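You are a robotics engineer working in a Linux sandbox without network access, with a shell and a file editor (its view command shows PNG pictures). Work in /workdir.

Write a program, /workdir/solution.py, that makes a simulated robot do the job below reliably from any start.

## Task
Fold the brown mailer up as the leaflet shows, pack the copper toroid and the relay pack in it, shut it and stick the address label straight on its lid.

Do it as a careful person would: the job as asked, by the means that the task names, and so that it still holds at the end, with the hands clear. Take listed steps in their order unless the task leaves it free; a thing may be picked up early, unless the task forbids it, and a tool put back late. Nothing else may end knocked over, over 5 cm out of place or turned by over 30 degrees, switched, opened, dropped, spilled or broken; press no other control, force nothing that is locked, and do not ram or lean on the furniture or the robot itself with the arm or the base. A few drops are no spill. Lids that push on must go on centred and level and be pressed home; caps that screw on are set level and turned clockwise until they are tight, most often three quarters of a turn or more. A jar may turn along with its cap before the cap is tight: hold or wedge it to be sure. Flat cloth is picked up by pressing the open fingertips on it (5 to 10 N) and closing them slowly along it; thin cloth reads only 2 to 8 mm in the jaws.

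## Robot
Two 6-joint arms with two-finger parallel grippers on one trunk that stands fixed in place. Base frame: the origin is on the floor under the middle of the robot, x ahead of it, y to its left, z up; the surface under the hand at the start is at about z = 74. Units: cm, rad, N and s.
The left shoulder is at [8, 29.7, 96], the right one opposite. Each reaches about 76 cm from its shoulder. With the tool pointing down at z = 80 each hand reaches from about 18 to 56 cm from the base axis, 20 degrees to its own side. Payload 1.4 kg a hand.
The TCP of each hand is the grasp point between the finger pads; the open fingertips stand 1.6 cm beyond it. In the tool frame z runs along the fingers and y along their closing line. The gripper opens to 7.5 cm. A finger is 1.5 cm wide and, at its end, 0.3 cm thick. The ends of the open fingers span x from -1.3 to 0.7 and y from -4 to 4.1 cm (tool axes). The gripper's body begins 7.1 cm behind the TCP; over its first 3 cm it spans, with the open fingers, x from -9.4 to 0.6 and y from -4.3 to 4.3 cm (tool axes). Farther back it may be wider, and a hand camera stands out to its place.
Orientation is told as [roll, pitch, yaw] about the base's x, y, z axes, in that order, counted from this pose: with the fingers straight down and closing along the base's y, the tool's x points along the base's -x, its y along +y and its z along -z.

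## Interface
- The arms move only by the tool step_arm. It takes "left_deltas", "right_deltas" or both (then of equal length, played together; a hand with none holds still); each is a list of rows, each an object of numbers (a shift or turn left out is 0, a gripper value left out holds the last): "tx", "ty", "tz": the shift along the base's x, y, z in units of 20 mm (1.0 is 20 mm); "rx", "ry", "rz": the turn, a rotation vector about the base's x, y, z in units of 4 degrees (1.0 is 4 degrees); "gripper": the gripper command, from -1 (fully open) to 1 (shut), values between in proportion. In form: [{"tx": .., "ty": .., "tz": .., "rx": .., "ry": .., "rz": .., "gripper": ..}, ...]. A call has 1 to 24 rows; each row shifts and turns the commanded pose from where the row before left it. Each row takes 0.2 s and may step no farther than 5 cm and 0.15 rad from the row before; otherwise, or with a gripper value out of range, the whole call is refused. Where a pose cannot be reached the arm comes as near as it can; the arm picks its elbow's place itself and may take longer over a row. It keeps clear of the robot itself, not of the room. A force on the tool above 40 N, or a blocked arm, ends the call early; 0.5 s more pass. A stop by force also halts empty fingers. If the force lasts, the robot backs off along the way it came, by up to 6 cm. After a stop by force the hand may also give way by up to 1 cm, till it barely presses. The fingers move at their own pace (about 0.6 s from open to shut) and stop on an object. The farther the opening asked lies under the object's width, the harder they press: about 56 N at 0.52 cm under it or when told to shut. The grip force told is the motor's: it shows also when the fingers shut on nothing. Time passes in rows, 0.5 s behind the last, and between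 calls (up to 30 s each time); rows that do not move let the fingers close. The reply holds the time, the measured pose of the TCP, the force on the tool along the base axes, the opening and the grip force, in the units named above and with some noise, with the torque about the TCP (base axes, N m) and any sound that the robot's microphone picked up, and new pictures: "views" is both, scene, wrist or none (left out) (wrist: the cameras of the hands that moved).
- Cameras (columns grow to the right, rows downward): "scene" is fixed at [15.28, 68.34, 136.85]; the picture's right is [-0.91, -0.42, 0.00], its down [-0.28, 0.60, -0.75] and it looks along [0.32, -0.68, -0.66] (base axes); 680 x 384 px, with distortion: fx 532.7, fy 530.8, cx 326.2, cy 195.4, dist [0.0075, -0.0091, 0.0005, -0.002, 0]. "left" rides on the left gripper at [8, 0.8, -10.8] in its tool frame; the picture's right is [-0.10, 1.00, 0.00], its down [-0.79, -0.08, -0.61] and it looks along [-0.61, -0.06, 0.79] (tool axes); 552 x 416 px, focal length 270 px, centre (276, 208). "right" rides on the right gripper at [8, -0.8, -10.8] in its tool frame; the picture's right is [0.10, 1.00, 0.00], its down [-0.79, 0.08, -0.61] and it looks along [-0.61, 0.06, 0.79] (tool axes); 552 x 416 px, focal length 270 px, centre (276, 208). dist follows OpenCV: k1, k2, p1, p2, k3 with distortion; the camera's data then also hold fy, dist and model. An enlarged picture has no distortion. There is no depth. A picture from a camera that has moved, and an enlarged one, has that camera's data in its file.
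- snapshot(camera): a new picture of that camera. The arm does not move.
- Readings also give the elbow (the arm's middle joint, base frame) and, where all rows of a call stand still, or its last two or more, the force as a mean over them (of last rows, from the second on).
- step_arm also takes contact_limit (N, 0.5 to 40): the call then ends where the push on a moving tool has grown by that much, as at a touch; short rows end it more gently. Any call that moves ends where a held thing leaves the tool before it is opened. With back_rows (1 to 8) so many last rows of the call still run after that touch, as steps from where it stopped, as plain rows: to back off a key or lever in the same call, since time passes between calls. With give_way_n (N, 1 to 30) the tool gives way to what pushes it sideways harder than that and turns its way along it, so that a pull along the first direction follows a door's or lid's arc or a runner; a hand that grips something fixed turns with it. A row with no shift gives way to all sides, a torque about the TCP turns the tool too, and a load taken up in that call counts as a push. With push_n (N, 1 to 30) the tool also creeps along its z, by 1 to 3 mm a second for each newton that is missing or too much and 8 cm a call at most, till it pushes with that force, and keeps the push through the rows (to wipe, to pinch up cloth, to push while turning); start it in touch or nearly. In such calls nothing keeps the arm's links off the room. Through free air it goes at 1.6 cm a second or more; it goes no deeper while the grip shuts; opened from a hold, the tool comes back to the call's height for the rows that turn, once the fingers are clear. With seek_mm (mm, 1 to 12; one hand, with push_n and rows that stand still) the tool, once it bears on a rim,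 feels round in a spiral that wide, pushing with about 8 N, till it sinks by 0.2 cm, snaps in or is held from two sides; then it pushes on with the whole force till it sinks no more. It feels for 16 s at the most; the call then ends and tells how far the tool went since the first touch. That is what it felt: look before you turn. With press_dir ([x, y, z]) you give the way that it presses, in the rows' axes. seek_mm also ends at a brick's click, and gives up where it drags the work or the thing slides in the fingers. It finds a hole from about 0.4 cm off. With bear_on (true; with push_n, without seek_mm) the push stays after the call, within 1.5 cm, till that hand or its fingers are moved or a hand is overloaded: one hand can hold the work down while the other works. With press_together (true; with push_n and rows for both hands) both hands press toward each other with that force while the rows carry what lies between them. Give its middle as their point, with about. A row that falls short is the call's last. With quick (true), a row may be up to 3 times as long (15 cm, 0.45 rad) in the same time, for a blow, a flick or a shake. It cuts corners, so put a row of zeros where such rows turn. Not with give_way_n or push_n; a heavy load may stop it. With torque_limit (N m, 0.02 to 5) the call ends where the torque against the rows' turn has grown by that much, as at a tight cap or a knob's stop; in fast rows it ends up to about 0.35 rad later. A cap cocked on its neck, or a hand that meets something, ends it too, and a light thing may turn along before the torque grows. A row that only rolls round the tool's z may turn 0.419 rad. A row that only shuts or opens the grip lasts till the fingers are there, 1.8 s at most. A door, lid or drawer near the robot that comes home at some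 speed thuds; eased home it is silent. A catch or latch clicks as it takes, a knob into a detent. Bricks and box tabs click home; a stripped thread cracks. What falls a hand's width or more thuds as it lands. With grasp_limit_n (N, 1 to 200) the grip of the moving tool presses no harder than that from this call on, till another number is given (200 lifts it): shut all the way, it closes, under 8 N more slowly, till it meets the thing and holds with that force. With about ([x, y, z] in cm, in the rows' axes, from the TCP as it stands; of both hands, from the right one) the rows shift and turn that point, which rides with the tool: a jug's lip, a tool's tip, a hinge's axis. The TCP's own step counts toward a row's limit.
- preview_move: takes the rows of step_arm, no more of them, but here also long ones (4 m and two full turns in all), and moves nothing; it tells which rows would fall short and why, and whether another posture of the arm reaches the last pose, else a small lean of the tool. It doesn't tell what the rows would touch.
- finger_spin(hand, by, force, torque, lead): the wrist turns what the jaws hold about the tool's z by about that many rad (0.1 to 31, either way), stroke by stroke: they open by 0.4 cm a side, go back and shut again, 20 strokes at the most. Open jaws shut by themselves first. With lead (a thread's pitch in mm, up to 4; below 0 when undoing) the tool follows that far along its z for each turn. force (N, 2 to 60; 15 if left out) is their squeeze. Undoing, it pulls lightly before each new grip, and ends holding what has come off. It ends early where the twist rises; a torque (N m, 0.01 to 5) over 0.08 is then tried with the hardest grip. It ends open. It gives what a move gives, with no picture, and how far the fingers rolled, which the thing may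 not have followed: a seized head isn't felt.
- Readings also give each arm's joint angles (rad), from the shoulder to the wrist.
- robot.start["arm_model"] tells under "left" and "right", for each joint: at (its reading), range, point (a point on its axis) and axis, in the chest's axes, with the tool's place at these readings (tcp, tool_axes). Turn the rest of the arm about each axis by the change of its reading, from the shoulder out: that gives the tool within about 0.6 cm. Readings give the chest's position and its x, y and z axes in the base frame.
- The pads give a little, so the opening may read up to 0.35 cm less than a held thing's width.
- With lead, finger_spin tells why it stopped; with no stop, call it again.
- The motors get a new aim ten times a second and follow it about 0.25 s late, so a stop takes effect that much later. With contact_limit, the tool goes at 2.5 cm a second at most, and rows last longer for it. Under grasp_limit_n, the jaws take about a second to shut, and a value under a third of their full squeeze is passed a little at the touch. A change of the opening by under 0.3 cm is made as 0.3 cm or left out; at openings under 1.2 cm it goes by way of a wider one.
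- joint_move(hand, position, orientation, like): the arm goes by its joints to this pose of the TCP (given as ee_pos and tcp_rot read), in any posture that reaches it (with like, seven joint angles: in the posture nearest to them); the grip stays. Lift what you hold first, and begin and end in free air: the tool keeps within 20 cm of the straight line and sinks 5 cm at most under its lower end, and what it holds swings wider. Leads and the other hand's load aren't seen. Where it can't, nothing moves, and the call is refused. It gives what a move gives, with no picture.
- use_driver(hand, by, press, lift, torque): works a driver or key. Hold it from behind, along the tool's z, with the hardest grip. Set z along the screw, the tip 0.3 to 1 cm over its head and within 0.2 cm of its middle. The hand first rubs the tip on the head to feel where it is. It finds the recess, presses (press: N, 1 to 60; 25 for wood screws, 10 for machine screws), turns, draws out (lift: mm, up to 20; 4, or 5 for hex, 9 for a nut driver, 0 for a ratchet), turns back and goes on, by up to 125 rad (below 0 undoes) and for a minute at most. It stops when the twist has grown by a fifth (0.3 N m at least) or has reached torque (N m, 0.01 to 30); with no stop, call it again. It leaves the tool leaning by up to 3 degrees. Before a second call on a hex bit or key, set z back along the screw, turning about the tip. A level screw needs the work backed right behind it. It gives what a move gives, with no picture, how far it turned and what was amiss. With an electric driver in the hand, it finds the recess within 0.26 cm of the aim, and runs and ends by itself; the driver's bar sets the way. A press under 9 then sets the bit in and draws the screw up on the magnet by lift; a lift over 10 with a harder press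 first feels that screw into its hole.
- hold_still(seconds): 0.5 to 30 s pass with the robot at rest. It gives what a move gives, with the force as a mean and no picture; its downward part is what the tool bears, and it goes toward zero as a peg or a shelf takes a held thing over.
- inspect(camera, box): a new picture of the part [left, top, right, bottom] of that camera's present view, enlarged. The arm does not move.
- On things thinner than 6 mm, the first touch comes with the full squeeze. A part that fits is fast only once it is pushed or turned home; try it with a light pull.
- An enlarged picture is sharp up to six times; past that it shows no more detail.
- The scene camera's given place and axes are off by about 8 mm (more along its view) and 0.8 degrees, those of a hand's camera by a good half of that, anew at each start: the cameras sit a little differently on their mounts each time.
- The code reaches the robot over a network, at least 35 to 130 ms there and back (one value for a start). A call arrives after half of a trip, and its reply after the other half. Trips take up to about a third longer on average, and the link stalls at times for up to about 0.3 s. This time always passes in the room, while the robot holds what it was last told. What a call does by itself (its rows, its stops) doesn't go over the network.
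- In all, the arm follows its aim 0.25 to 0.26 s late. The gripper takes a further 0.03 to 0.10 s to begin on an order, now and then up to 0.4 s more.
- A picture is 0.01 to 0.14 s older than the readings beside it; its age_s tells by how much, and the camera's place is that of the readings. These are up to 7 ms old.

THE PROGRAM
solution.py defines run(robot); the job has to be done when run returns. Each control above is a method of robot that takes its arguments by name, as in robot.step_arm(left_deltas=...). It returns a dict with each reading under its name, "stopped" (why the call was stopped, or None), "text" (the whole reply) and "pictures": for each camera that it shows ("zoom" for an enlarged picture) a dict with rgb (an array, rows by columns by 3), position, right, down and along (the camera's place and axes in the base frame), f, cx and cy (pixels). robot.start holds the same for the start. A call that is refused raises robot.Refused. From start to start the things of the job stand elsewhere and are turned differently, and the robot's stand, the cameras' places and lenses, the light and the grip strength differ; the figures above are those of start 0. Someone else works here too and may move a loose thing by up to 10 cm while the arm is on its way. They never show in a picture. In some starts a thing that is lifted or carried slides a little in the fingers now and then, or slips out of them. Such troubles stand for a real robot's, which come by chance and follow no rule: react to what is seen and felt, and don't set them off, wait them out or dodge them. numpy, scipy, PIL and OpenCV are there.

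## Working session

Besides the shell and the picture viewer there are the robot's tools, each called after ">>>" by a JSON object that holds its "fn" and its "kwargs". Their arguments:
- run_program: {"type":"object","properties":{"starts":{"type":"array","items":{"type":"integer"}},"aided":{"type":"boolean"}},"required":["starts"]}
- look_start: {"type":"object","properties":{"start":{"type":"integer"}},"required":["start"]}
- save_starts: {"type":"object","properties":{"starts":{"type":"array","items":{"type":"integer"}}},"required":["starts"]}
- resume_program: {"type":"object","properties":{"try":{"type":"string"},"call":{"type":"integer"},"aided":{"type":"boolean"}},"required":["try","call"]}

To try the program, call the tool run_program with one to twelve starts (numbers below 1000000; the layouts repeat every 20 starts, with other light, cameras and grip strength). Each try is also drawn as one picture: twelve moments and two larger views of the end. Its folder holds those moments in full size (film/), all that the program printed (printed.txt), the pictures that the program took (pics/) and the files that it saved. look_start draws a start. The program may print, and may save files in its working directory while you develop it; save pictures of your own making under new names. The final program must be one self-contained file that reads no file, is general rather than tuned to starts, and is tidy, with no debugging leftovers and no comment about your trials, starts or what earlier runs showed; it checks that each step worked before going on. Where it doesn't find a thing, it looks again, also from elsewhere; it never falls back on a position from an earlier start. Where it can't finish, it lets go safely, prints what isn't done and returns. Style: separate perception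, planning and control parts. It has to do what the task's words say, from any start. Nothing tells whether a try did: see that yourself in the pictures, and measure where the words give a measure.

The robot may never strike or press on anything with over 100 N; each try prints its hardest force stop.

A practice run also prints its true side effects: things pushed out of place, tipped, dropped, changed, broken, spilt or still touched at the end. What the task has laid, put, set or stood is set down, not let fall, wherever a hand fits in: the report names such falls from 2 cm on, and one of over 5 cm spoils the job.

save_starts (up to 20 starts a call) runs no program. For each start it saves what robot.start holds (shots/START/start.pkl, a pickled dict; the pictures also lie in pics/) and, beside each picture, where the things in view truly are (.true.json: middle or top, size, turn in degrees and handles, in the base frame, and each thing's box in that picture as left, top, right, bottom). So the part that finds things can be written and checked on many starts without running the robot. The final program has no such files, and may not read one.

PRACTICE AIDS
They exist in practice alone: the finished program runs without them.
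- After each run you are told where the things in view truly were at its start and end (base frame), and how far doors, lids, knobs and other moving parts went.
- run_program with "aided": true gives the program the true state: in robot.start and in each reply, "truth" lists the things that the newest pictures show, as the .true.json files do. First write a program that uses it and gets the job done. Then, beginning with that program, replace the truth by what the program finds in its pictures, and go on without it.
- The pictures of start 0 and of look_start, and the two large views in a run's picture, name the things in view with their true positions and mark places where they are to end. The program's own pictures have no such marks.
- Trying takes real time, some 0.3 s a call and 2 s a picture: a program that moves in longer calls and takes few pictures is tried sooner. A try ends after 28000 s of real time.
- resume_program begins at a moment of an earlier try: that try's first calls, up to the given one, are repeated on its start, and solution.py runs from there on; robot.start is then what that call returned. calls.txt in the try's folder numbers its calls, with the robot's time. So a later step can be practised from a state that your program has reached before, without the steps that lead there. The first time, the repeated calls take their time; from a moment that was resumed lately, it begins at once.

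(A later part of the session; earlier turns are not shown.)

>>> {"fn": "run_program", "kwargs": {"starts": [0,1,2,3,4,7,10,11], "aided": true}}

```text
start 0: the program crashed; ended at 100 s after 68 calls; force stops 0; side effects: none; picture: runs/122_start0/film.png
truly, at the start (base frame, cm): brown mailer middle [30.8, 9.6, 74.1], turned -117.0 degrees; copper toroid middle [30.2, 29.4, 74.8], turned 84.0 degrees; brown mailer inside top [31.1, 9.4, 74.3], turned -117.0 degrees; relay pack middle [48.2, 26.7, 74.8], turned -68.0 degrees; address label middle [40.0, -22.6, 81.6], turned -54.0 degrees; brown mailer right wall top middle [24.2, -3.6, 74.1], turned to -0.0 degrees (shut 90.0, open 0.0); brown mailer right outer wall middle [25.6, -0.8, 74.1], turned to -0.0 degrees (shut 90.0, open 0.0); brown mailer right inner wall middle [22.8, -6.4, 74.1], turned to -0.0 degrees (shut 90.0, open 0.0); brown mailer right back ear middle [32.6, -3.0, 74.1], turned to 0.0 degrees (shut 90.0, open 0.0); brown mailer right front ear middle [19.7, 3.5, 74.1], turned to -0.0 degrees (shut 90.0, open 0.0); brown mailer right lid wing middle [39.4, -5.6, 74.1], turned to 0.0 degrees (shut 90.0, open 0.0); brown mailer back wall middle [37.4, 6.3, 74.1], turned to -0.0 degrees (shut 90.0, open 0.0); brown mailer front wall middle [24.2, 12.9, 74.1], turned to 0.0 degrees (shut 90.0, open 0.0); brown mailer lid middle [43.8, 3.1, 74.1], turned to -0.0 degrees (shut 90.0, open 0.0); brown mailer left front ear middle [29.0, 22.1, 74.1], turned to -0.0 degrees (shut 90.0, open 0.0); label feeder middle [44.6, -19.2, 77.7], turned -54.0 degrees
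truly, at the end (base frame, cm): brown mailer middle [30.8, 9.6, 74.1], turned -117.0 degrees; copper toroid middle [30.2, 29.4, 74.8], turned 84.0 degrees; brown mailer inside top [31.1, 9.4, 74.3], turned -117.0 degrees; relay pack middle [37.9, 43.3, 74.8], turned 2.0 degrees; address label middle [40.0, -22.6, 81.6], turned -54.0 degrees; brown mailer right outer wall middle [25.6, -0.8, 74.1], turned to -0.0 degrees (shut 90.0, open 0.0); brown mailer left front ear middle [29.0, 22.1, 74.1], turned to -0.0 degrees (shut 90.0, open 0.0); brown mailer right wall top middle [24.2, -3.6, 74.1], turned to -0.0 degrees (shut 90.0, open 0.0); brown mailer right back ear middle [32.6, -3.0, 74.1], turned to 0.0 degrees (shut 90.0, open 0.0); brown mailer right inner wall middle [22.8, -6.4, 74.1], turned to -0.0 degrees (shut 90.0, open 0.0); brown mailer left outer wall middle [36.0, 20.0, 74.1], turned to -0.0 degrees (shut 90.0, open 0.0); brown mailer right front ear middle [19.7, 3.5, 74.1], turned to -0.0 degrees (shut 90.0, open 0.0); brown mailer front wall middle [24.2, 12.9, 74.1], turned to 0.0 degrees (shut 90.0, open 0.0); brown mailer left wall top middle [37.4, 22.8, 74.1], turned to -0.0 degrees (shut 90.0, open 0.0); brown mailer left inner wall middle [38.8, 25.5, 74.1], turned to -0.0 degrees (shut 90.0, open 0.0); brown mailer right lid wing middle [39.4, -5.6, 74.1], turned to 0.0 degrees (shut 90.0, open 0.0)
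truly, parts that move: brown mailer right wall top turns from 90 (shut) to 0 (open) degrees: -0 at the start, -0 to -0 on the way, -0 at the end; brown mailer right outer wall turns from 90 (shut) to 0 (open) degrees: -0 at the start, -0 to -0 on the way, -0 at the end; brown mailer right inner wall turns from 90 (shut) to 0 (open) degrees: -0 at the start, -0 to -0 on the way, -0 at the end; brown mailer right back ear turns from 90 (shut) to 0 (open) degrees: 0 at the start, 0 to 0 on the way, 0 at the end; brown mailer right front ear turns from 90 (shut) to 0 (open) degrees: -0 at the start, -0 to -0 on the way, -0 at the end; brown mailer right lid wing turns from 90 (shut) to 0 (open) degrees: 0 at the start, 0 to 0 on the way, 0 at the end; brown mailer back wall turns from 90 (shut) to 0 (open) degrees: -0 at the start, -0 to -0 on the way, -0 at the end; brown mailer front wall turns from 90 (shut) to 0 (open) degrees: 0 at the start, 0 to 0 on the way, 0 at the end
Traceback (most recent call last):
  File "solution.py", line 3195, in run
    def run(robot): real_run(Spy(robot))
                    ~~~~~~~~^^^^^^^^^^^^
  File "solution.py", line 3079, in run
    job.work()
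    ~~~~~~~~^^
  File "solution.py", line 2962, in work
    while (task := self.next_task()) is not None:
                   ~~~~~~~~~~~~~~^^
  File "solution.py", line 3130, in <lambda>
    old=getattr(cls,name); setattr(cls,name,lambda s,*a,**k:f(old,s,*a,**k))
                                                            ~^^^^^^^^^^^^^^
  File "solution.py", line 3192, in _
    t=old(s); save(s,'cp%03d.pkl'%s.rig.robot.n); print('TASK',t and t[0],'call',s.rig.robot.n,'t %.0f'%s.rig.robot.t,'real %.0f cpu %.0f'%(time.time()-T0,time.process_time()),flush=True)
              ~~~~^^^^^^^^^^^^^^^^^^^^^^^^^^^^^^
  File "solution.py", line 3178, in save
    pickle.dump(dict(n=rig.robot.n,start={k:v for k,v in rig.robot.start.items()},mean=job.belief.mean,cov=job.belief.cov,reply={k:v for k,v in rig.reply.items() if k!='pictures'},
    ~~~~~~~~~~~^^^^^^^^^^^^^^^^^^^^^^^^^^^^^^^^^^^^^^^^^^^^^^^^^^^^^^^^^^^^^^^^^^^^^^^^^^^^^^^^^^^^^^^^^^^^^^^^^^^^^^^^^^^^^^^^^^^^^^^^^^^^^^^^^^^^^^^^^^^^^^^^^^^^^^^^^^^^^^^^^^^^^
_pickle.PicklingError: Can't pickle <class '<run_path>.Item'>: import of module '<run_path>' failed

start 1: the program crashed; ended at 83 s after 63 calls; force stops 0; side effects: none; picture: runs/122_start1/film.png
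truly, at the start (base frame, cm): brown mailer middle [36.0, -9.8, 74.1], turned 124.0 degrees; copper toroid middle [37.2, 8.5, 74.8], turned -155.0 degrees; brown mailer inside top [35.7, -10.0, 74.3], turned 124.0 degrees; relay pack middle [46.8, 29.0, 74.8], turned 97.0 degrees; address label middle [36.9, -48.6, 81.6], turned -89.0 degrees; brown mailer right inner wall middle [26.0, 4.9, 74.1], turned to 0.0 degrees (shut 90.0, open 0.0); brown mailer right wall top middle [27.7, 2.4, 74.1], turned to -0.0 degrees (shut 90.0, open 0.0); brown mailer left back ear middle [36.0, -22.5, 74.1], turned to 0.0 degrees (shut 90.0, open 0.0); brown mailer right outer wall middle [29.5, -0.2, 74.1], turned to -0.0 degrees (shut 90.0, open 0.0); brown mailer back wall middle [30.0, -13.9, 74.1], turned to -0.0 degrees (shut 90.0, open 0.0); brown mailer left lid wing middle [29.5, -26.0, 74.1], turned to 0.0 degrees (shut 90.0, open 0.0); brown mailer left outer wall middle [42.6, -19.4, 74.1], turned to -0.0 degrees (shut 90.0, open 0.0); brown mailer right front ear middle [36.1, 2.9, 74.1], turned to -0.0 degrees (shut 90.0, open 0.0); brown mailer right back ear middle [24.2, -5.2, 74.1], turned to 0.0 degrees (shut 90.0, open 0.0); brown mailer lid middle [24.0, -18.0, 74.1], turned to -0.0 degrees (shut 90.0, open 0.0); brown mailer left wall top middle [44.4, -22.0, 74.1], turned to -0.0 degrees (shut 90.0, open 0.0)
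truly, at the end (base frame, cm): brown mailer middle [36.3, -9.0, 74.2], turned 124.0 degrees; copper toroid middle [35.0, 34.5, 74.8], turned -127.0 degrees; brown mailer inside top [36.0, -9.2, 74.3], turned 124.0 degrees; relay pack middle [46.8, 29.0, 74.8], turned 97.0 degrees; address label middle [36.9, -48.6, 81.6], turned -89.0 degrees; brown mailer lid middle [24.3, -17.1, 74.2], turned to -0.0 degrees (shut 90.0, open 0.0); brown mailer back wall middle [30.2, -13.1, 74.2], turned to 0.0 degrees (shut 90.0, open 0.0); brown mailer left lid wing middle [29.7, -25.2, 74.2], turned to 0.0 degrees (shut 90.0, open 0.0); brown mailer tuck flap middle [18.6, -20.9, 74.1], turned to 0.0 degrees (shut 90.0, open 0.0); brown mailer right inner wall middle [26.4, 5.8, 74.2], turned to -0.0 degrees (shut 90.0, open 0.0); brown mailer right wall top middle [28.1, 3.3, 74.2], turned to -0.0 degrees (shut 90.0, open 0.0); brown mailer left back ear middle [36.2, -21.7, 74.2], turned to 0.0 degrees (shut 90.0, open 0.0); brown mailer right outer wall middle [29.9, 0.7, 74.2], turned to 0.0 degrees (shut 90.0, open 0.0); brown mailer right back ear middle [24.6, -4.3, 74.2], turned to 0.0 degrees (shut 90.0, open 0.0); brown mailer right lid wing middle [18.9, -9.0, 74.2], turned to 0.0 degrees (shut 90.0, open 0.0); brown mailer right front ear middle [36.5, 3.7, 74.2], turned to -0.0 degrees (shut 90.0, open 0.0)
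truly, parts that move: brown mailer right inner wall turns from 90 (shut) to 0 (open) degrees: 0 at the start, 0 to 0 on the way, -0 at the end; brown mailer right wall top turns from 90 (shut) to 0 (open) degrees: -0 at the start, -0 to -0 on the way, -0 at the end; brown mailer left back ear turns from 90 (shut) to 0 (open) degrees: 0 at the start, 0 to 0 on the way, 0 at the end; brown mailer right outer wall turns from 90 (shut) to 0 (open) degrees: -0 at the start, -0 to -0 on the way, 0 at the end; brown mailer back wall turns from 90 (shut) to 0 (open) degrees: -0 at the start, -0 to -0 on the way, 0 at the end; brown mailer left lid wing turns from 90 (shut) to 0 (open) degrees: 0 at the start, 0 to 0 on the way, 0 at the end; brown mailer left outer wall turns from 90 (shut) to 0 (open) degrees: -0 at the start, -0 to -0 on the way, -0 at the end; brown mailer right front ear turns from 90 (shut) to 0 (open) degrees: -0 at the start, -0.1 to -0 on the way, -0 at the end
Traceback (most recent call last):
  File "solution.py", line 3195, in run
    def run(robot): real_run(Spy(robot))
                    ~~~~~~~~^^^^^^^^^^^^
  File "solution.py", line 3079, in run
    job.work()
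    ~~~~~~~~^^
  File "solution.py", line 2962, in work
    while (task := self.next_task()) is not None:
                   ~~~~~~~~~~~~~~^^
  File "solution.py", line 3130, in <lambda>
    old=getattr(cls,name); setattr(cls,name,lambda s,*a,**k:f(old,s,*a,**k))
                                                            ~^^^^^^^^^^^^^^
  File "solution.py", line 3192, in _
    t=old(s); save(s,'cp%03d.pkl'%s.rig.robot.n); print('TASK',t and t[0],'call',s.rig.robot.n,'t %.0f'%s.rig.robot.t,'real %.0f cpu %.0f'%(time.time()-T0,time.process_time()),flush=True)
              ~~~~^^^^^^^^^^^^^^^^^^^^^^^^^^^^^^
  File "solution.py", line 3178, in save
    pickle.dump(dict(n=rig.robot.n,start={k:v for k,v in rig.robot.start.items()},mean=job.belief.mean,cov=job.belief.cov,reply={k:v for k,v in rig.reply.items() if k!='pictures'},
    ~~~~~~~~~~~^^^^^^^^^^^^^^^^^^^^^^^^^^^^^^^^^^^^^^^^^^^^^^^^^^^^^^^^^^^^^^^^^^^^^^^^^^^^^^^^^^^^^^^^^^^^^^^^^^^^^^^^^^^^^^^^^^^^^^^^^^^^^^^^^^^^^^^^^^^^^^^^^^^^^^^^^^^^^^^^^^^^^
_pickle.PicklingError: Can't pickle <class '<run_path>.Item'>: import of module '<run_path>' failed

start 2: the program crashed; ended at 81 s after 59 calls; force stops 0; side effects: none; picture: runs/122_start2/film.png
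truly, at the start (base frame, cm): brown mailer middle [45.6, 7.0, 74.1], turned 89.0 degrees; copper toroid middle [28.5, 27.8, 74.8], turned -85.0 degrees; brown mailer inside top [45.2, 7.0, 74.3], turned 89.0 degrees; relay pack middle [51.6, 34.6, 74.8], turned 172.0 degrees; address label middle [26.8, -36.8, 81.6], turned -93.0 degrees; brown mailer left lid wing middle [30.9, -2.4, 74.1], turned to 0.0 degrees (shut 90.0, open 0.0); brown mailer left back ear middle [38.2, -3.3, 74.1], turned to 0.0 degrees (shut 90.0, open 0.0); brown mailer right lid wing middle [31.3, 17.0, 74.1], turned to 0.0 degrees (shut 90.0, open 0.0); brown mailer right back ear middle [38.6, 17.6, 74.1], turned to 0.0 degrees (shut 90.0, open 0.0); brown mailer right inner wall middle [46.0, 24.9, 74.1], turned to -0.0 degrees (shut 90.0, open 0.0); brown mailer left wall top middle [45.3, -7.8, 74.1], turned to -0.0 degrees (shut 90.0, open 0.0); brown mailer right wall top middle [45.9, 21.8, 74.1], turned to -0.0 degrees (shut 90.0, open 0.0); brown mailer left outer wall middle [45.4, -4.6, 74.1], turned to -0.0 degrees (shut 90.0, open 0.0); brown mailer left inner wall middle [45.2, -10.8, 74.1], turned to -0.0 degrees (shut 90.0, open 0.0); brown mailer right outer wall middle [45.8, 18.7, 74.1], turned to -0.0 degrees (shut 90.0, open 0.0); brown mailer lid middle [31.0, 7.3, 74.1], turned to -0.0 degrees (shut 90.0, open 0.0)
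truly, at the end (base frame, cm): brown mailer middle [45.6, 7.0, 74.1], turned 89.0 degrees; copper toroid middle [34.3, 39.9, 74.8], turned -52.0 degrees; brown mailer inside top [45.2, 7.0, 74.3], turned 89.0 degrees; relay pack middle [51.6, 34.6, 74.8], turned 172.0 degrees; address label middle [26.8, -36.8, 81.6], turned -93.0 degrees; brown mailer right lid wing middle [31.3, 17.0, 74.1], turned to 0.0 degrees (shut 90.0, open 0.0); brown mailer left lid wing middle [30.9, -2.4, 74.1], turned to 0.0 degrees (shut 90.0, open 0.0); brown mailer left back ear middle [38.2, -3.3, 74.1], turned to 0.0 degrees (shut 90.0, open 0.0); brown mailer right back ear middle [38.6, 17.6, 74.1], turned to 0.0 degrees (shut 90.0, open 0.0); brown mailer lid middle [31.0, 7.3, 74.1], turned to -0.0 degrees (shut 90.0, open 0.0); brown mailer tuck flap middle [24.2, 7.5, 74.1], turned to -0.0 degrees (shut 90.0, open 0.0); brown mailer back wall middle [38.2, 7.2, 74.1], turned to -0.0 degrees (shut 90.0, open 0.0); brown mailer left outer wall middle [45.4, -4.6, 74.1], turned to -0.0 degrees (shut 90.0, open 0.0); brown mailer left wall top middle [45.3, -7.8, 74.1], turned to -0.0 degrees (shut 90.0, open 0.0); brown mailer left inner wall middle [45.2, -10.8, 74.1], turned to -0.0 degrees (shut 90.0, open 0.0); brown mailer right outer wall middle [45.8, 18.7, 74.1], turned to -0.0 degrees (shut 90.0, open 0.0)
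truly, parts that move: brown mailer left lid wing turns from 90 (shut) to 0 (open) degrees: 0 at the start, 0 to 0 on the way, 0 at the end; brown mailer left back ear turns from 90 (shut) to 0 (open) degrees: 0 at the start, 0 to 0 on the way, 0 at the end; brown mailer right lid wing turns from 90 (shut) to 0 (open) degrees: 0 at the start, 0 to 0 on the way, 0 at the end; brown mailer right back ear turns from 90 (shut) to 0 (open) degrees: 0 at the start, 0 to 0 on the way, 0 at the end; brown mailer right inner wall turns from 90 (shut) to 0 (open) degrees: -0 at the start, -0 to -0 on the way, -0 at the end; brown mailer left wall top turns from 90 (shut) to 0 (open) degrees: -0 at the start, -0 to -0 on the way, -0 at the end; brown mailer right wall top turns from 90 (shut) to 0 (open) degrees: -0 at the start, -0 to -0 on the way, -0 at the end; brown mailer left outer wall turns from 90 (shut) to 0 (open) degrees: -0 at the start, -0 to -0 on the way, -0 at the end
Traceback (most recent call last):
  File "solution.py", line 3195, in run
    def run(robot): real_run(Spy(robot))
                    ~~~~~~~~^^^^^^^^^^^^
  File "solution.py", line 3079, in run
    job.work()
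    ~~~~~~~~^^
  File "solution.py", line 2962, in work
    while (task := self.next_task()) is not None:
                   ~~~~~~~~~~~~~~^^
  File "solution.py", line 3130, in <lambda>
    old=getattr(cls,name); setattr(cls,name,lambda s,*a,**k:f(old,s,*a,**k))
                                                            ~^^^^^^^^^^^^^^
  File "solution.py", line 3192, in _
    t=old(s); save(s,'cp%03d.pkl'%s.rig.robot.n); print('TASK',t and t[0],'call',s.rig.robot.n,'t %.0f'%s.rig.robot.t,'real %.0f cpu %.0f'%(time.time()-T0,time.process_time()),flush=True)
              ~~~~^^^^^^^^^^^^^^^^^^^^^^^^^^^^^^
  File "solution.py", line 3178, in save
    pickle.dump(dict(n=rig.robot.n,start={k:v for k,v in rig.robot.start.items()},mean=job.belief.mean,cov=job.belief.cov,reply={k:v for k,v in rig.reply.items() if k!='pictures'},
    ~~~~~~~~~~~^^^^^^^^^^^^^^^^^^^^^^^^^^^^^^^^^^^^^^^^^^^^^^^^^^^^^^^^^^^^^^^^^^^^^^^^^^^^^^^^^^^^^^^^^^^^^^^^^^^^^^^^^^^^^^^^^^^^^^^^^^^^^^^^^^^^^^^^^^^^^^^^^^^^^^^^^^^^^^^^^^^^^
_pickle.PicklingError: Can't pickle <class '<run_path>.Item'>: import of module '<run_path>' failed

start 3: the program crashed; ended at 89 s after 62 calls; force stops 0; side effects: none; picture: runs/122_start3/film.png
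truly, at the start (base frame, cm): brown mailer middle [33.1, -7.2, 74.1], turned -93.0 degrees; copper toroid middle [49.9, 7.8, 74.8], turned 71.0 degrees; brown mailer inside top [33.5, -7.2, 74.3], turned -93.0 degrees; relay pack middle [60.4, 19.8, 74.8], turned -178.0 degrees; address label middle [42.9, -42.1, 81.6], turned -123.0 degrees; brown mailer right wall top middle [32.4, -22.0, 74.1], turned to -0.0 degrees (shut 90.0, open 0.0); brown mailer right outer wall middle [32.5, -18.9, 74.1], turned to -0.0 degrees (shut 90.0, open 0.0); brown mailer right inner wall middle [32.2, -25.0, 74.1], turned to 0.0 degrees (shut 90.0, open 0.0); brown mailer right back ear middle [39.8, -18.0, 74.1], turned to 0.0 degrees (shut 90.0, open 0.0); brown mailer right front ear middle [25.4, -17.3, 74.1], turned to -0.0 degrees (shut 90.0, open 0.0); brown mailer right lid wing middle [47.1, -17.7, 74.1], turned to 0.0 degrees (shut 90.0, open 0.0); brown mailer back wall middle [40.5, -7.6, 74.1], turned to -0.0 degrees (shut 90.0, open 0.0); brown mailer front wall middle [25.8, -6.8, 74.1], turned to -0.0 degrees (shut 90.0, open 0.0); brown mailer lid middle [47.7, -8.0, 74.1], turned to -0.0 degrees (shut 90.0, open 0.0); brown mailer tuck flap middle [54.5, -8.3, 74.1], turned to -0.0 degrees (shut 90.0, open 0.0); brown mailer left back ear middle [40.9, 2.8, 74.1], turned to 0.0 degrees (shut 90.0, open 0.0)
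truly, at the end (base frame, cm): brown mailer middle [33.1, -7.2, 74.1], turned -93.0 degrees; copper toroid middle [37.4, 34.2, 74.8], turned 102.0 degrees; brown mailer inside top [33.5, -7.2, 74.3], turned -93.0 degrees; relay pack middle [60.4, 19.8, 74.8], turned -178.0 degrees; address label middle [42.9, -42.1, 81.6], turned -123.0 degrees; brown mailer right outer wall middle [32.5, -18.9, 74.1], turned to -0.0 degrees (shut 90.0, open 0.0); brown mailer right wall top middle [32.4, -22.0, 74.1], turned to -0.0 degrees (shut 90.0, open 0.0); brown mailer right inner wall middle [32.2, -25.0, 74.1], turned to 0.0 degrees (shut 90.0, open 0.0); brown mailer left outer wall middle [33.7, 4.4, 74.1], turned to -0.0 degrees (shut 90.0, open 0.0); brown mailer left wall top middle [33.9, 7.5, 74.1], turned to -0.0 degrees (shut 90.0, open 0.0); brown mailer right front ear middle [25.4, -17.3, 74.1], turned to -0.0 degrees (shut 90.0, open 0.0); brown mailer left front ear middle [26.5, 3.6, 74.1], turned to -0.0 degrees (shut 90.0, open 0.0); brown mailer left inner wall middle [34.1, 10.6, 74.1], turned to -0.0 degrees (shut 90.0, open 0.0); brown mailer right back ear middle [39.8, -18.0, 74.1], turned to 0.0 degrees (shut 90.0, open 0.0); brown mailer left back ear middle [40.9, 2.8, 74.1], turned to 0.0 degrees (shut 90.0, open 0.0); brown mailer front wall middle [25.8, -6.8, 74.1], turned to -0.0 degrees (shut 90.0, open 0.0)
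truly, parts that move: brown mailer right wall top turns from 90 (shut) to 0 (open) degrees: -0 at the start, -0 to -0 on the way, -0 at the end; brown mailer right outer wall turns from 90 (shut) to 0 (open) degrees: -0 at the start, -0 to -0 on the way, -0 at the end; brown mailer right inner wall turns from 90 (shut) to 0 (open) degrees: 0 at the start, 0 to 0 on the way, 0 at the end; brown mailer right back ear turns from 90 (shut) to 0 (open) degrees: 0 at the start, 0 to 0 on the way, 0 at the end; brown mailer right front ear turns from 90 (shut) to 0 (open) degrees: -0 at the start, -0 to -0 on the way, -0 at the end; brown mailer right lid wing turns from 90 (shut) to 0 (open) degrees: 0 at the start, 0 to 0 on the way, 0 at the end; brown mailer back wall turns from 90 (shut) to 0 (open) degrees: -0 at the start, -0 to -0 on the way, -0 at the end; brown mailer front wall turns from 90 (shut) to 0 (open) degrees: -0 at the start, -0 to -0 on the way, -0 at the end
Traceback (most recent call last):
  File "solution.py", line 3195, in run
    def run(robot): real_run(Spy(robot))
                    ~~~~~~~~^^^^^^^^^^^^
  File "solution.py", line 3079, in run
    job.work()
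    ~~~~~~~~^^
  File "solution.py", line 2962, in work
    while (task := self.next_task()) is not None:
                   ~~~~~~~~~~~~~~^^
  File "solution.py", line 3130, in <lambda>
    old=getattr(cls,name); setattr(cls,name,lambda s,*a,**k:f(old,s,*a,**k))
                                                            ~^^^^^^^^^^^^^^
  File "solution.py", line 3192, in _
    t=old(s); save(s,'cp%03d.pkl'%s.rig.robot.n); print('TASK',t and t[0],'call',s.rig.robot.n,'t %.0f'%s.rig.robot.t,'real %.0f cpu %.0f'%(time.time()-T0,time.process_time()),flush=True)
              ~~~~^^^^^^^^^^^^^^^^^^^^^^^^^^^^^^
  File "solution.py", line 3178, in save
    pickle.dump(dict(n=rig.robot.n,start={k:v for k,v in rig.robot.start.items()},mean=job.belief.mean,cov=job.belief.cov,reply={k:v for k,v in rig.reply.items() if k!='pictures'},
    ~~~~~~~~~~~^^^^^^^^^^^^^^^^^^^^^^^^^^^^^^^^^^^^^^^^^^^^^^^^^^^^^^^^^^^^^^^^^^^^^^^^^^^^^^^^^^^^^^^^^^^^^^^^^^^^^^^^^^^^^^^^^^^^^^^^^^^^^^^^^^^^^^^^^^^^^^^^^^^^^^^^^^^^^^^^^^^^^
_pickle.PicklingError: Can't pickle <class '<run_path>.Item'>: import of module '<run_path>' failed

start 4: the program crashed; ended at 99 s after 64 calls; force stops 0; side effects: none; picture: runs/122_start4/film.png
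truly, at the start (base frame, cm): brown mailer middle [28.0, 1.7, 74.1], turned -69.0 degrees; copper toroid middle [41.0, 26.6, 74.8], turned -108.0 degrees; brown mailer inside top [28.4, 1.8, 74.3], turned -69.0 degrees; relay pack middle [39.5, 42.8, 74.8], turned -5.0 degrees; address label middle [45.9, -28.7, 81.6], turned -71.0 degrees; brown mailer right front ear middle [25.0, -10.7, 74.1], turned to -0.0 degrees (shut 90.0, open 0.0); brown mailer right outer wall middle [32.2, -9.2, 74.1], turned to -0.0 degrees (shut 90.0, open 0.0); brown mailer front wall middle [21.2, -1.0, 74.1], turned to 0.0 degrees (shut 90.0, open 0.0); brown mailer right wall top middle [33.3, -12.1, 74.1], turned to -0.0 degrees (shut 90.0, open 0.0); brown mailer left inner wall middle [21.5, 18.3, 74.1], turned to -0.0 degrees (shut 90.0, open 0.0); brown mailer left back ear middle [30.9, 14.0, 74.1], turned to 0.0 degrees (shut 90.0, open 0.0); brown mailer right back ear middle [38.5, -5.5, 74.1], turned to 0.0 degrees (shut 90.0, open 0.0); brown mailer left lid wing middle [38.0, 15.9, 74.1], turned to 0.0 degrees (shut 90.0, open 0.0); brown mailer right inner wall middle [34.4, -15.0, 74.1], turned to -0.0 degrees (shut 90.0, open 0.0); brown mailer left wall top middle [22.6, 15.4, 74.1], turned to -0.0 degrees (shut 90.0, open 0.0); brown mailer back wall middle [34.9, 4.3, 74.1], turned to -0.0 degrees (shut 90.0, open 0.0)
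truly, at the end (base frame, cm): brown mailer middle [31.6, -5.9, 74.2], turned -70.0 degrees; copper toroid middle [41.0, 26.6, 74.8], turned -108.0 degrees; brown mailer inside top [32.0, -5.8, 74.3], turned -70.0 degrees; relay pack middle [39.5, 42.8, 74.8], turned -5.0 degrees; address label middle [45.9, -28.7, 81.6], turned -71.0 degrees; brown mailer back wall middle [38.6, -3.4, 74.2], turned to 0.1 degrees (shut 90.0, open 0.0); brown mailer left back ear middle [34.9, 6.3, 74.2], turned to 1.3 degrees (shut 90.0, open 0.0); brown mailer lid middle [45.3, -1.0, 74.2], turned to -0.1 degrees (shut 90.0, open 0.0); brown mailer left outer wall middle [27.7, 5.0, 74.2], turned to 0.8 degrees (shut 90.0, open 0.0); brown mailer left lid wing middle [42.0, 8.1, 74.2], turned to 0.7 degrees (shut 90.0, open 0.0); brown mailer right back ear middle [42.0, -13.3, 74.2], turned to 1.2 degrees (shut 90.0, open 0.0); brown mailer front wall middle [24.8, -8.4, 74.2], turned to 0.1 degrees (shut 90.0, open 0.0); brown mailer left wall top middle [26.6, 8.0, 74.2], turned to -0.1 degrees (shut 90.0, open 0.0); brown mailer right outer wall middle [35.6, -16.9, 74.2], turned to 0.0 degrees (shut 90.0, open 0.0); brown mailer right lid wing middle [48.6, -10.1, 74.2], turned to 0.9 degrees (shut 90.0, open 0.0); brown mailer left front ear middle [21.3, 1.4, 74.2], turned to 0.2 degrees (shut 90.0, open 0.0)
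truly, parts that move: brown mailer right front ear turns from 90 (shut) to 0 (open) degrees: -0 at the start, -0 to -0 on the way, 0 at the end; brown mailer right outer wall turns from 90 (shut) to 0 (open) degrees: -0 at the start, -0 to 0.5 on the way, 0 at the end; brown mailer front wall turns from 90 (shut) to 0 (open) degrees: 0 at the start, 0 to 0.1 on the way, 0.1 at the end; brown mailer right wall top turns from 90 (shut) to 0 (open) degrees: -0 at the start, -0 to -0 on the way, -0 at the end; brown mailer left inner wall turns from 90 (shut) to 0 (open) degrees: -0 at the start, -0 to -0 on the way, -0 at the end; brown mailer left back ear turns from 90 (shut) to 0 (open) degrees: 0 at the start, 0 to 1.3 on the way, 1.3 at the end; brown mailer right back ear turns from 90 (shut) to 0 (open) degrees: 0 at the start, 0 to 1.4 on the way, 1.2 at the end; brown mailer left lid wing turns from 90 (shut) to 0 (open) degrees: 0 at the start, 0 to 0.7 on the way, 0.7 at the end
Traceback (most recent call last):
  File "solution.py", line 3195, in run
    def run(robot): real_run(Spy(robot))
                    ~~~~~~~~^^^^^^^^^^^^
  File "solution.py", line 3079, in run
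    job.work()
    ~~~~~~~~^^
  File "solution.py", line 2968, in work
    action()
    ~~~~~~^^
  File "solution.py", line 3019, in fold_front
    fold, *pinch = self.stroke(front_wall_raisings, "front").chosen
                   ~~~~~~~~~~~^^^^^^^^^^^^^^^^^^^^^^^^^^^^^^
  File "solution.py", line 2993, in stroke
    return self.prepare(lambda frame: fitting(self.room, frame, ways(self.belief.angles), self.belief.angles, name))
           ~~~~~~~~~~~~^^^^^^^^^^^^^^^^^^^^^^^^^^^^^^^^^^^^^^^^^^^^^^^^^^^^^^^^^^^^^^^^^^^^^^^^^^^^^^^^^^^^^^^^^^^^^
  File "solution.py", line 2988, in prepare
    self.move(goal)
    ~~~~~~~~~^^^^^^
  File "solution.py", line 3130, in <lambda>
    old=getattr(cls,name); setattr(cls,name,lambda s,*a,**k:f(old,s,*a,**k))
                                                            ~^^^^^^^^^^^^^^
  File "solution.py", line 3175, in _
    print('  move',FR(s.belief.box),'->',FR(goal)); old(s,goal)
                                                    ~~~^^^^^^^^
  File "solution.py", line 3002, in move
    self.watcher.observe(["front"] * (self.angle("front") > 5))
                         ~~~~~~~~~~^~~~~~~~~~~~~~~~~~~~~~~~~~~
TypeError: can't multiply sequence by non-int of type 'numpy.bool'

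start 7: the program crashed; ended at 87 s after 58 calls; force stops 0; side effects: none; picture: runs/122_start7/film.png
truly, at the start (base frame, cm): brown mailer middle [36.9, -14.9, 74.1], turned 33.0 degrees; copper toroid middle [31.6, 25.6, 74.8], turned -70.0 degrees; brown mailer inside top [36.7, -14.6, 74.3], turned 33.0 degrees; relay pack middle [42.2, 24.0, 74.8], turned -156.0 degrees; address label middle [40.9, -35.9, 81.6], turned -113.0 degrees; brown mailer left outer wall middle [27.2, -21.3, 74.1], turned to -0.0 degrees (shut 90.0, open 0.0); brown mailer left back ear middle [24.3, -14.6, 74.1], turned to 0.0 degrees (shut 90.0, open 0.0); brown mailer tuck flap middle [25.3, 3.0, 74.1], turned to -0.0 degrees (shut 90.0, open 0.0); brown mailer left wall top middle [24.5, -23.0, 74.1], turned to -0.0 degrees (shut 90.0, open 0.0); brown mailer left inner wall middle [22.0, -24.6, 74.1], turned to -0.0 degrees (shut 90.0, open 0.0); brown mailer back wall middle [32.9, -8.8, 74.1], turned to -0.0 degrees (shut 90.0, open 0.0); brown mailer left front ear middle [32.1, -26.7, 74.1], turned to -0.0 degrees (shut 90.0, open 0.0); brown mailer left lid wing middle [20.9, -8.0, 74.1], turned to 0.0 degrees (shut 90.0, open 0.0); brown mailer lid middle [29.0, -2.7, 74.1], turned to -0.0 degrees (shut 90.0, open 0.0); brown mailer right lid wing middle [37.2, 2.5, 74.1], turned to 0.0 degrees (shut 90.0, open 0.0); brown mailer front wall middle [40.9, -21.1, 74.1], turned to 0.0 degrees (shut 90.0, open 0.0)
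truly, at the end (base frame, cm): brown mailer middle [36.9, -14.9, 74.1], turned 33.0 degrees; copper toroid middle [31.6, 25.6, 74.8], turned -70.0 degrees; brown mailer inside top [36.7, -14.6, 74.3], turned 33.0 degrees; relay pack middle [26.0, 44.8, 74.8], turned -180.0 degrees; address label middle [40.9, -35.9, 81.6], turned -113.0 degrees; brown mailer tuck flap middle [25.3, 3.0, 74.1], turned to -0.0 degrees (shut 90.0, open 0.0); brown mailer left outer wall middle [27.2, -21.3, 74.1], turned to -0.0 degrees (shut 90.0, open 0.0); brown mailer left wall top middle [24.5, -23.0, 74.1], turned to -0.0 degrees (shut 90.0, open 0.0); brown mailer lid middle [29.0, -2.7, 74.1], turned to -0.0 degrees (shut 90.0, open 0.0); brown mailer left front ear middle [32.1, -26.7, 74.1], turned to -0.0 degrees (shut 90.0, open 0.0); brown mailer left inner wall middle [22.0, -24.6, 74.1], turned to -0.0 degrees (shut 90.0, open 0.0); brown mailer right lid wing middle [37.2, 2.5, 74.1], turned to 0.0 degrees (shut 90.0, open 0.0); brown mailer left back ear middle [24.3, -14.6, 74.1], turned to 0.0 degrees (shut 90.0, open 0.0); brown mailer back wall middle [32.9, -8.8, 74.1], turned to -0.0 degrees (shut 90.0, open 0.0); brown mailer left lid wing middle [20.9, -8.0, 74.1], turned to 0.0 degrees (shut 90.0, open 0.0); brown mailer front wall middle [40.9, -21.1, 74.1], turned to 0.0 degrees (shut 90.0, open 0.0)
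truly, parts that move: brown mailer left outer wall turns from 90 (shut) to 0 (open) degrees: -0 at the start, -0 to -0 on the way, -0 at the end; brown mailer left back ear turns from 90 (shut) to 0 (open) degrees: 0 at the start, 0 to 0 on the way, 0 at the end; brown mailer tuck flap turns from 90 (shut) to 0 (open) degrees: -0 at the start, -0 to -0 on the way, -0 at the end; brown mailer left wall top turns from 90 (shut) to 0 (open) degrees: -0 at the start, -0 to -0 on the way, -0 at the end; brown mailer left inner wall turns from 90 (shut) to 0 (open) degrees: -0 at the start, -0 to -0 on the way, -0 at the end; brown mailer back wall turns from 90 (shut) to 0 (open) degrees: -0 at the start, -0 to -0 on the way, -0 at the end; brown mailer left front ear turns from 90 (shut) to 0 (open) degrees: -0 at the start, -0 to -0 on the way, -0 at the end; brown mailer left lid wing turns from 90 (shut) to 0 (open) degrees: 0 at the start, 0 to 0 on the way, 0 at the end
Traceback (most recent call last):
  File "solution.py", line 3195, in run
    def run(robot): real_run(Spy(robot))
                    ~~~~~~~~^^^^^^^^^^^^
  File "solution.py", line 3079, in run
    job.work()
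    ~~~~~~~~^^
  File "solution.py", line 2962, in work
    while (task := self.next_task()) is not None:
                   ~~~~~~~~~~~~~~^^
  File "solution.py", line 3130, in <lambda>
    old=getattr(cls,name); setattr(cls,name,lambda s,*a,**k:f(old,s,*a,**k))
                                                            ~^^^^^^^^^^^^^^
  File "solution.py", line 3192, in _
    t=old(s); save(s,'cp%03d.pkl'%s.rig.robot.n); print('TASK',t and t[0],'call',s.rig.robot.n,'t %.0f'%s.rig.robot.t,'real %.0f cpu %.0f'%(time.time()-T0,time.process_time()),flush=True)
              ~~~~^^^^^^^^^^^^^^^^^^^^^^^^^^^^^^
  File "solution.py", line 3178, in save
    pickle.dump(dict(n=rig.robot.n,start={k:v for k,v in rig.robot.start.items()},mean=job.belief.mean,cov=job.belief.cov,reply={k:v for k,v in rig.reply.items() if k!='pictures'},
    ~~~~~~~~~~~^^^^^^^^^^^^^^^^^^^^^^^^^^^^^^^^^^^^^^^^^^^^^^^^^^^^^^^^^^^^^^^^^^^^^^^^^^^^^^^^^^^^^^^^^^^^^^^^^^^^^^^^^^^^^^^^^^^^^^^^^^^^^^^^^^^^^^^^^^^^^^^^^^^^^^^^^^^^^^^^^^^^^
_pickle.PicklingError: Can't pickle <class '<run_path>.Item'>: import of module '<run_path>' failed

start 10: the program ran to its end; ended at 174 s after 131 calls; force stops 0; side effects: none; picture: runs/122_start10/film.png
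truly, at the start (base frame, cm): brown mailer middle [25.5, -16.6, 74.1], turned -122.0 degrees; copper toroid middle [48.3, 11.3, 74.8], turned 145.0 degrees; brown mailer inside top [25.9, -16.8, 74.3], turned -122.0 degrees; relay pack middle [24.9, 3.9, 74.8], turned 35.0 degrees; address label middle [42.7, -47.8, 81.6], turned -89.0 degrees; brown mailer right lid wing middle [32.6, -32.5, 74.1], turned to 0.0 degrees (shut 90.0, open 0.0); brown mailer left front ear middle [25.1, -3.9, 74.1], turned to -0.0 degrees (shut 90.0, open 0.0); brown mailer left wall top middle [33.4, -4.1, 74.1], turned to -0.0 degrees (shut 90.0, open 0.0); brown mailer right back ear middle [26.0, -29.3, 74.1], turned to 0.0 degrees (shut 90.0, open 0.0); brown mailer left inner wall middle [35.1, -1.5, 74.1], turned to -0.0 degrees (shut 90.0, open 0.0); brown mailer left outer wall middle [31.8, -6.7, 74.1], turned to -0.0 degrees (shut 90.0, open 0.0); brown mailer right wall top middle [17.6, -29.1, 74.1], turned to -0.0 degrees (shut 90.0, open 0.0); brown mailer right outer wall middle [19.3, -26.4, 74.1], turned to -0.0 degrees (shut 90.0, open 0.0); brown mailer lid middle [37.8, -24.4, 74.1], turned to -0.0 degrees (shut 90.0, open 0.0); brown mailer front wall middle [19.3, -12.7, 74.1], turned to 0.0 degrees (shut 90.0, open 0.0); brown mailer left back ear middle [37.2, -11.6, 74.1], turned to 0.0 degrees (shut 90.0, open 0.0)
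truly, at the end (base frame, cm): brown mailer middle [25.5, -16.6, 74.1], turned -122.0 degrees; copper toroid middle [48.3, 11.3, 74.8], turned 145.0 degrees; brown mailer inside top [25.9, -16.8, 74.3], turned -122.0 degrees; relay pack middle [24.9, 3.9, 74.8], turned 35.0 degrees; address label middle [42.7, -47.8, 81.6], turned -89.0 degrees; brown mailer right lid wing middle [32.6, -32.5, 74.1], turned to 0.0 degrees (shut 90.0, open 0.0); brown mailer lid middle [37.8, -24.4, 74.1], turned to -0.0 degrees (shut 90.0, open 0.0); brown mailer tuck flap middle [43.6, -28.0, 74.1], turned to -0.0 degrees (shut 90.0, open 0.0); brown mailer back wall middle [31.7, -20.5, 74.1], turned to -0.0 degrees (shut 90.0, open 0.0); brown mailer right back ear middle [26.0, -29.3, 74.1], turned to 0.0 degrees (shut 90.0, open 0.0); brown mailer left lid wing middle [43.0, -16.2, 74.1], turned to 0.0 degrees (shut 90.0, open 0.0); label feeder middle [48.4, -47.7, 77.7], turned -89.0 degrees; brown mailer left back ear middle [37.2, -11.6, 74.1], turned to 0.0 degrees (shut 90.0, open 0.0); brown mailer right outer wall middle [19.3, -26.4, 74.1], turned to -0.0 degrees (shut 90.0, open 0.0); brown mailer right wall top middle [17.6, -29.1, 74.1], turned to -0.0 degrees (shut 90.0, open 0.0); brown mailer right inner wall middle [16.0, -31.6, 74.1], turned to -0.0 degrees (shut 90.0, open 0.0)
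truly, parts that move: brown mailer right lid wing turns from 90 (shut) to 0 (open) degrees: 0 at the start, 0 to 0 on the way, 0 at the end; brown mailer left front ear turns from 90 (shut) to 0 (open) degrees: -0 at the start, -0 to -0 on the way, -0 at the end; brown mailer left wall top turns from 90 (shut) to 0 (open) degrees: -0 at the start, -0 to -0 on the way, -0 at the end; brown mailer right back ear turns from 90 (shut) to 0 (open) degrees: 0 at the start, 0 to 0 on the way, 0 at the end; brown mailer left inner wall turns from 90 (shut) to 0 (open) degrees: -0 at the start, -0 to -0 on the way, -0 at the end; brown mailer left outer wall turns from 90 (shut) to 0 (open) degrees: -0 at the start, -0 to -0 on the way, -0 at the end; brown mailer right wall top turns from 90 (shut) to 0 (open) degrees: -0 at the start, -0 to -0 on the way, -0 at the end; brown mailer right outer wall turns from 90 (shut) to 0 (open) degrees: -0 at the start, -0 to -0 on the way, -0 at the end

start 11: the program crashed; ended at 95 s after 70 calls; force stops 0; side effects: none; picture: runs/122_start11/film.png
truly, at the start (base frame, cm): brown mailer middle [21.6, 0.2, 74.1], turned -94.0 degrees; copper toroid middle [52.8, 14.5, 74.8], turned -104.0 degrees; brown mailer inside top [22.0, 0.2, 74.3], turned -94.0 degrees; relay pack middle [43.4, 32.5, 74.8], turned -103.0 degrees; address label middle [43.9, -39.9, 81.6], turned -58.0 degrees; brown mailer left back ear middle [29.6, 10.0, 74.1], turned to 0.0 degrees (shut 90.0, open 0.0); brown mailer right back ear middle [28.0, -10.8, 74.1], turned to 0.0 degrees (shut 90.0, open 0.0); brown mailer left lid wing middle [36.8, 8.7, 74.1], turned to 0.0 degrees (shut 90.0, open 0.0); brown mailer right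 lid wing middle [35.4, -10.6, 74.1], turned to 0.0 degrees (shut 90.0, open 0.0); brown mailer left inner wall middle [23.0, 18.0, 74.1], turned to -0.0 degrees (shut 90.0, open 0.0); brown mailer left wall top middle [22.8, 14.9, 74.1], turned to -0.0 degrees (shut 90.0, open 0.0); brown mailer left outer wall middle [22.5, 11.8, 74.1], turned to -0.0 degrees (shut 90.0, open 0.0); brown mailer right outer wall middle [20.7, -11.4, 74.1], turned to -0.0 degrees (shut 90.0, open 0.0); brown mailer right wall top middle [20.5, -14.6, 74.1], turned to -0.0 degrees (shut 90.0, open 0.0); brown mailer right inner wall middle [20.3, -17.6, 74.1], turned to -0.0 degrees (shut 90.0, open 0.0); brown mailer back wall middle [29.0, -0.4, 74.1], turned to -0.0 degrees (shut 90.0, open 0.0)
truly, at the end (base frame, cm): brown mailer middle [21.6, 0.2, 74.1], turned -94.0 degrees; copper toroid middle [52.8, 14.5, 74.8], turned -104.0 degrees; brown mailer inside top [22.0, 0.2, 74.3], turned -94.0 degrees; relay pack middle [38.8, 41.4, 74.8], turned -177.0 degrees; address label middle [43.9, -39.9, 81.6], turned -58.0 degrees; brown mailer left outer wall middle [22.5, 11.8, 74.1], turned to -0.0 degrees (shut 90.0, open 0.0); brown mailer right outer wall middle [20.7, -11.4, 74.1], turned to -0.0 degrees (shut 90.0, open 0.0); brown mailer left wall top middle [22.8, 14.9, 74.1], turned to -0.0 degrees (shut 90.0, open 0.0); brown mailer right back ear middle [28.0, -10.8, 74.1], turned to 0.0 degrees (shut 90.0, open 0.0); brown mailer right wall top middle [20.5, -14.6, 74.1], turned to -0.0 degrees (shut 90.0, open 0.0); brown mailer left back ear middle [29.6, 10.0, 74.1], turned to 0.0 degrees (shut 90.0, open 0.0); brown mailer left front ear middle [15.3, 11.1, 74.1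], turned to -0.0 degrees (shut 90.0, open 0.0); brown mailer left inner wall middle [23.0, 18.0, 74.1], turned to -0.0 degrees (shut 90.0, open 0.0); brown mailer right inner wall middle [20.3, -17.6, 74.1], turned to -0.0 degrees (shut 90.0, open 0.0); brown mailer back wall middle [29.0, -0.4, 74.1], turned to -0.0 degrees (shut 90.0, open 0.0); brown mailer front wall middle [14.3, 0.7, 74.1], turned to -0.0 degrees (shut 90.0, open 0.0)
truly, parts that move: brown mailer left back ear turns from 90 (shut) to 0 (open) degrees: 0 at the start, 0 to 0 on the way, 0 at the end; brown mailer right back ear turns from 90 (shut) to 0 (open) degrees: 0 at the start, 0 to 0 on the way, 0 at the end; brown mailer left lid wing turns from 90 (shut) to 0 (open) degrees: 0 at the start, 0 to 0 on the way, 0 at the end; brown mailer right lid wing turns from 90 (shut) to 0 (open) degrees: 0 at the start, 0 to 0 on the way, 0 at the end; brown mailer left inner wall turns from 90 (shut) to 0 (open) degrees: -0 at the start, -0 to -0 on the way, -0 at the end; brown mailer left wall top turns from 90 (shut) to 0 (open) degrees: -0 at the start, -0 to -0 on the way, -0 at the end; brown mailer left outer wall turns from 90 (shut) to 0 (open) degrees: -0 at the start, -0 to -0 on the way, -0 at the end; brown mailer right outer wall turns from 90 (shut) to 0 (open) degrees: -0 at the start, -0 to -0 on the way, -0 at the end
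Traceback (most recent call last):
  File "solution.py", line 3195, in run
    def run(robot): real_run(Spy(robot))
                    ~~~~~~~~^^^^^^^^^^^^
  File "solution.py", line 3079, in run
    job.work()
    ~~~~~~~~^^
  File "solution.py", line 2962, in work
    while (task := self.next_task()) is not None:
                   ~~~~~~~~~~~~~~^^
  File "solution.py", line 3130, in <lambda>
    old=getattr(cls,name); setattr(cls,name,lambda s,*a,**k:f(old,s,*a,**k))
                                                            ~^^^^^^^^^^^^^^
  File "solution.py", line 3192, in _
    t=old(s); save(s,'cp%03d.pkl'%s.rig.robot.n); print('TASK',t and t[0],'call',s.rig.robot.n,'t %.0f'%s.rig.robot.t,'real %.0f cpu %.0f'%(time.time()-T0,time.process_time()),flush=True)
              ~~~~^^^^^^^^^^^^^^^^^^^^^^^^^^^^^^
  File "solution.py", line 3178, in save
    pickle.dump(dict(n=rig.robot.n,start={k:v for k,v in rig.robot.start.items()},mean=job.belief.mean,cov=job.belief.cov,reply={k:v for k,v in rig.reply.items() if k!='pictures'},
    ~~~~~~~~~~~^^^^^^^^^^^^^^^^^^^^^^^^^^^^^^^^^^^^^^^^^^^^^^^^^^^^^^^^^^^^^^^^^^^^^^^^^^^^^^^^^^^^^^^^^^^^^^^^^^^^^^^^^^^^^^^^^^^^^^^^^^^^^^^^^^^^^^^^^^^^^^^^^^^^^^^^^^^^^^^^^^^^^
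_pickle.PicklingError: Can't pickle <class '<run_path>.Item'>: import of module '<run_path>' failed
```

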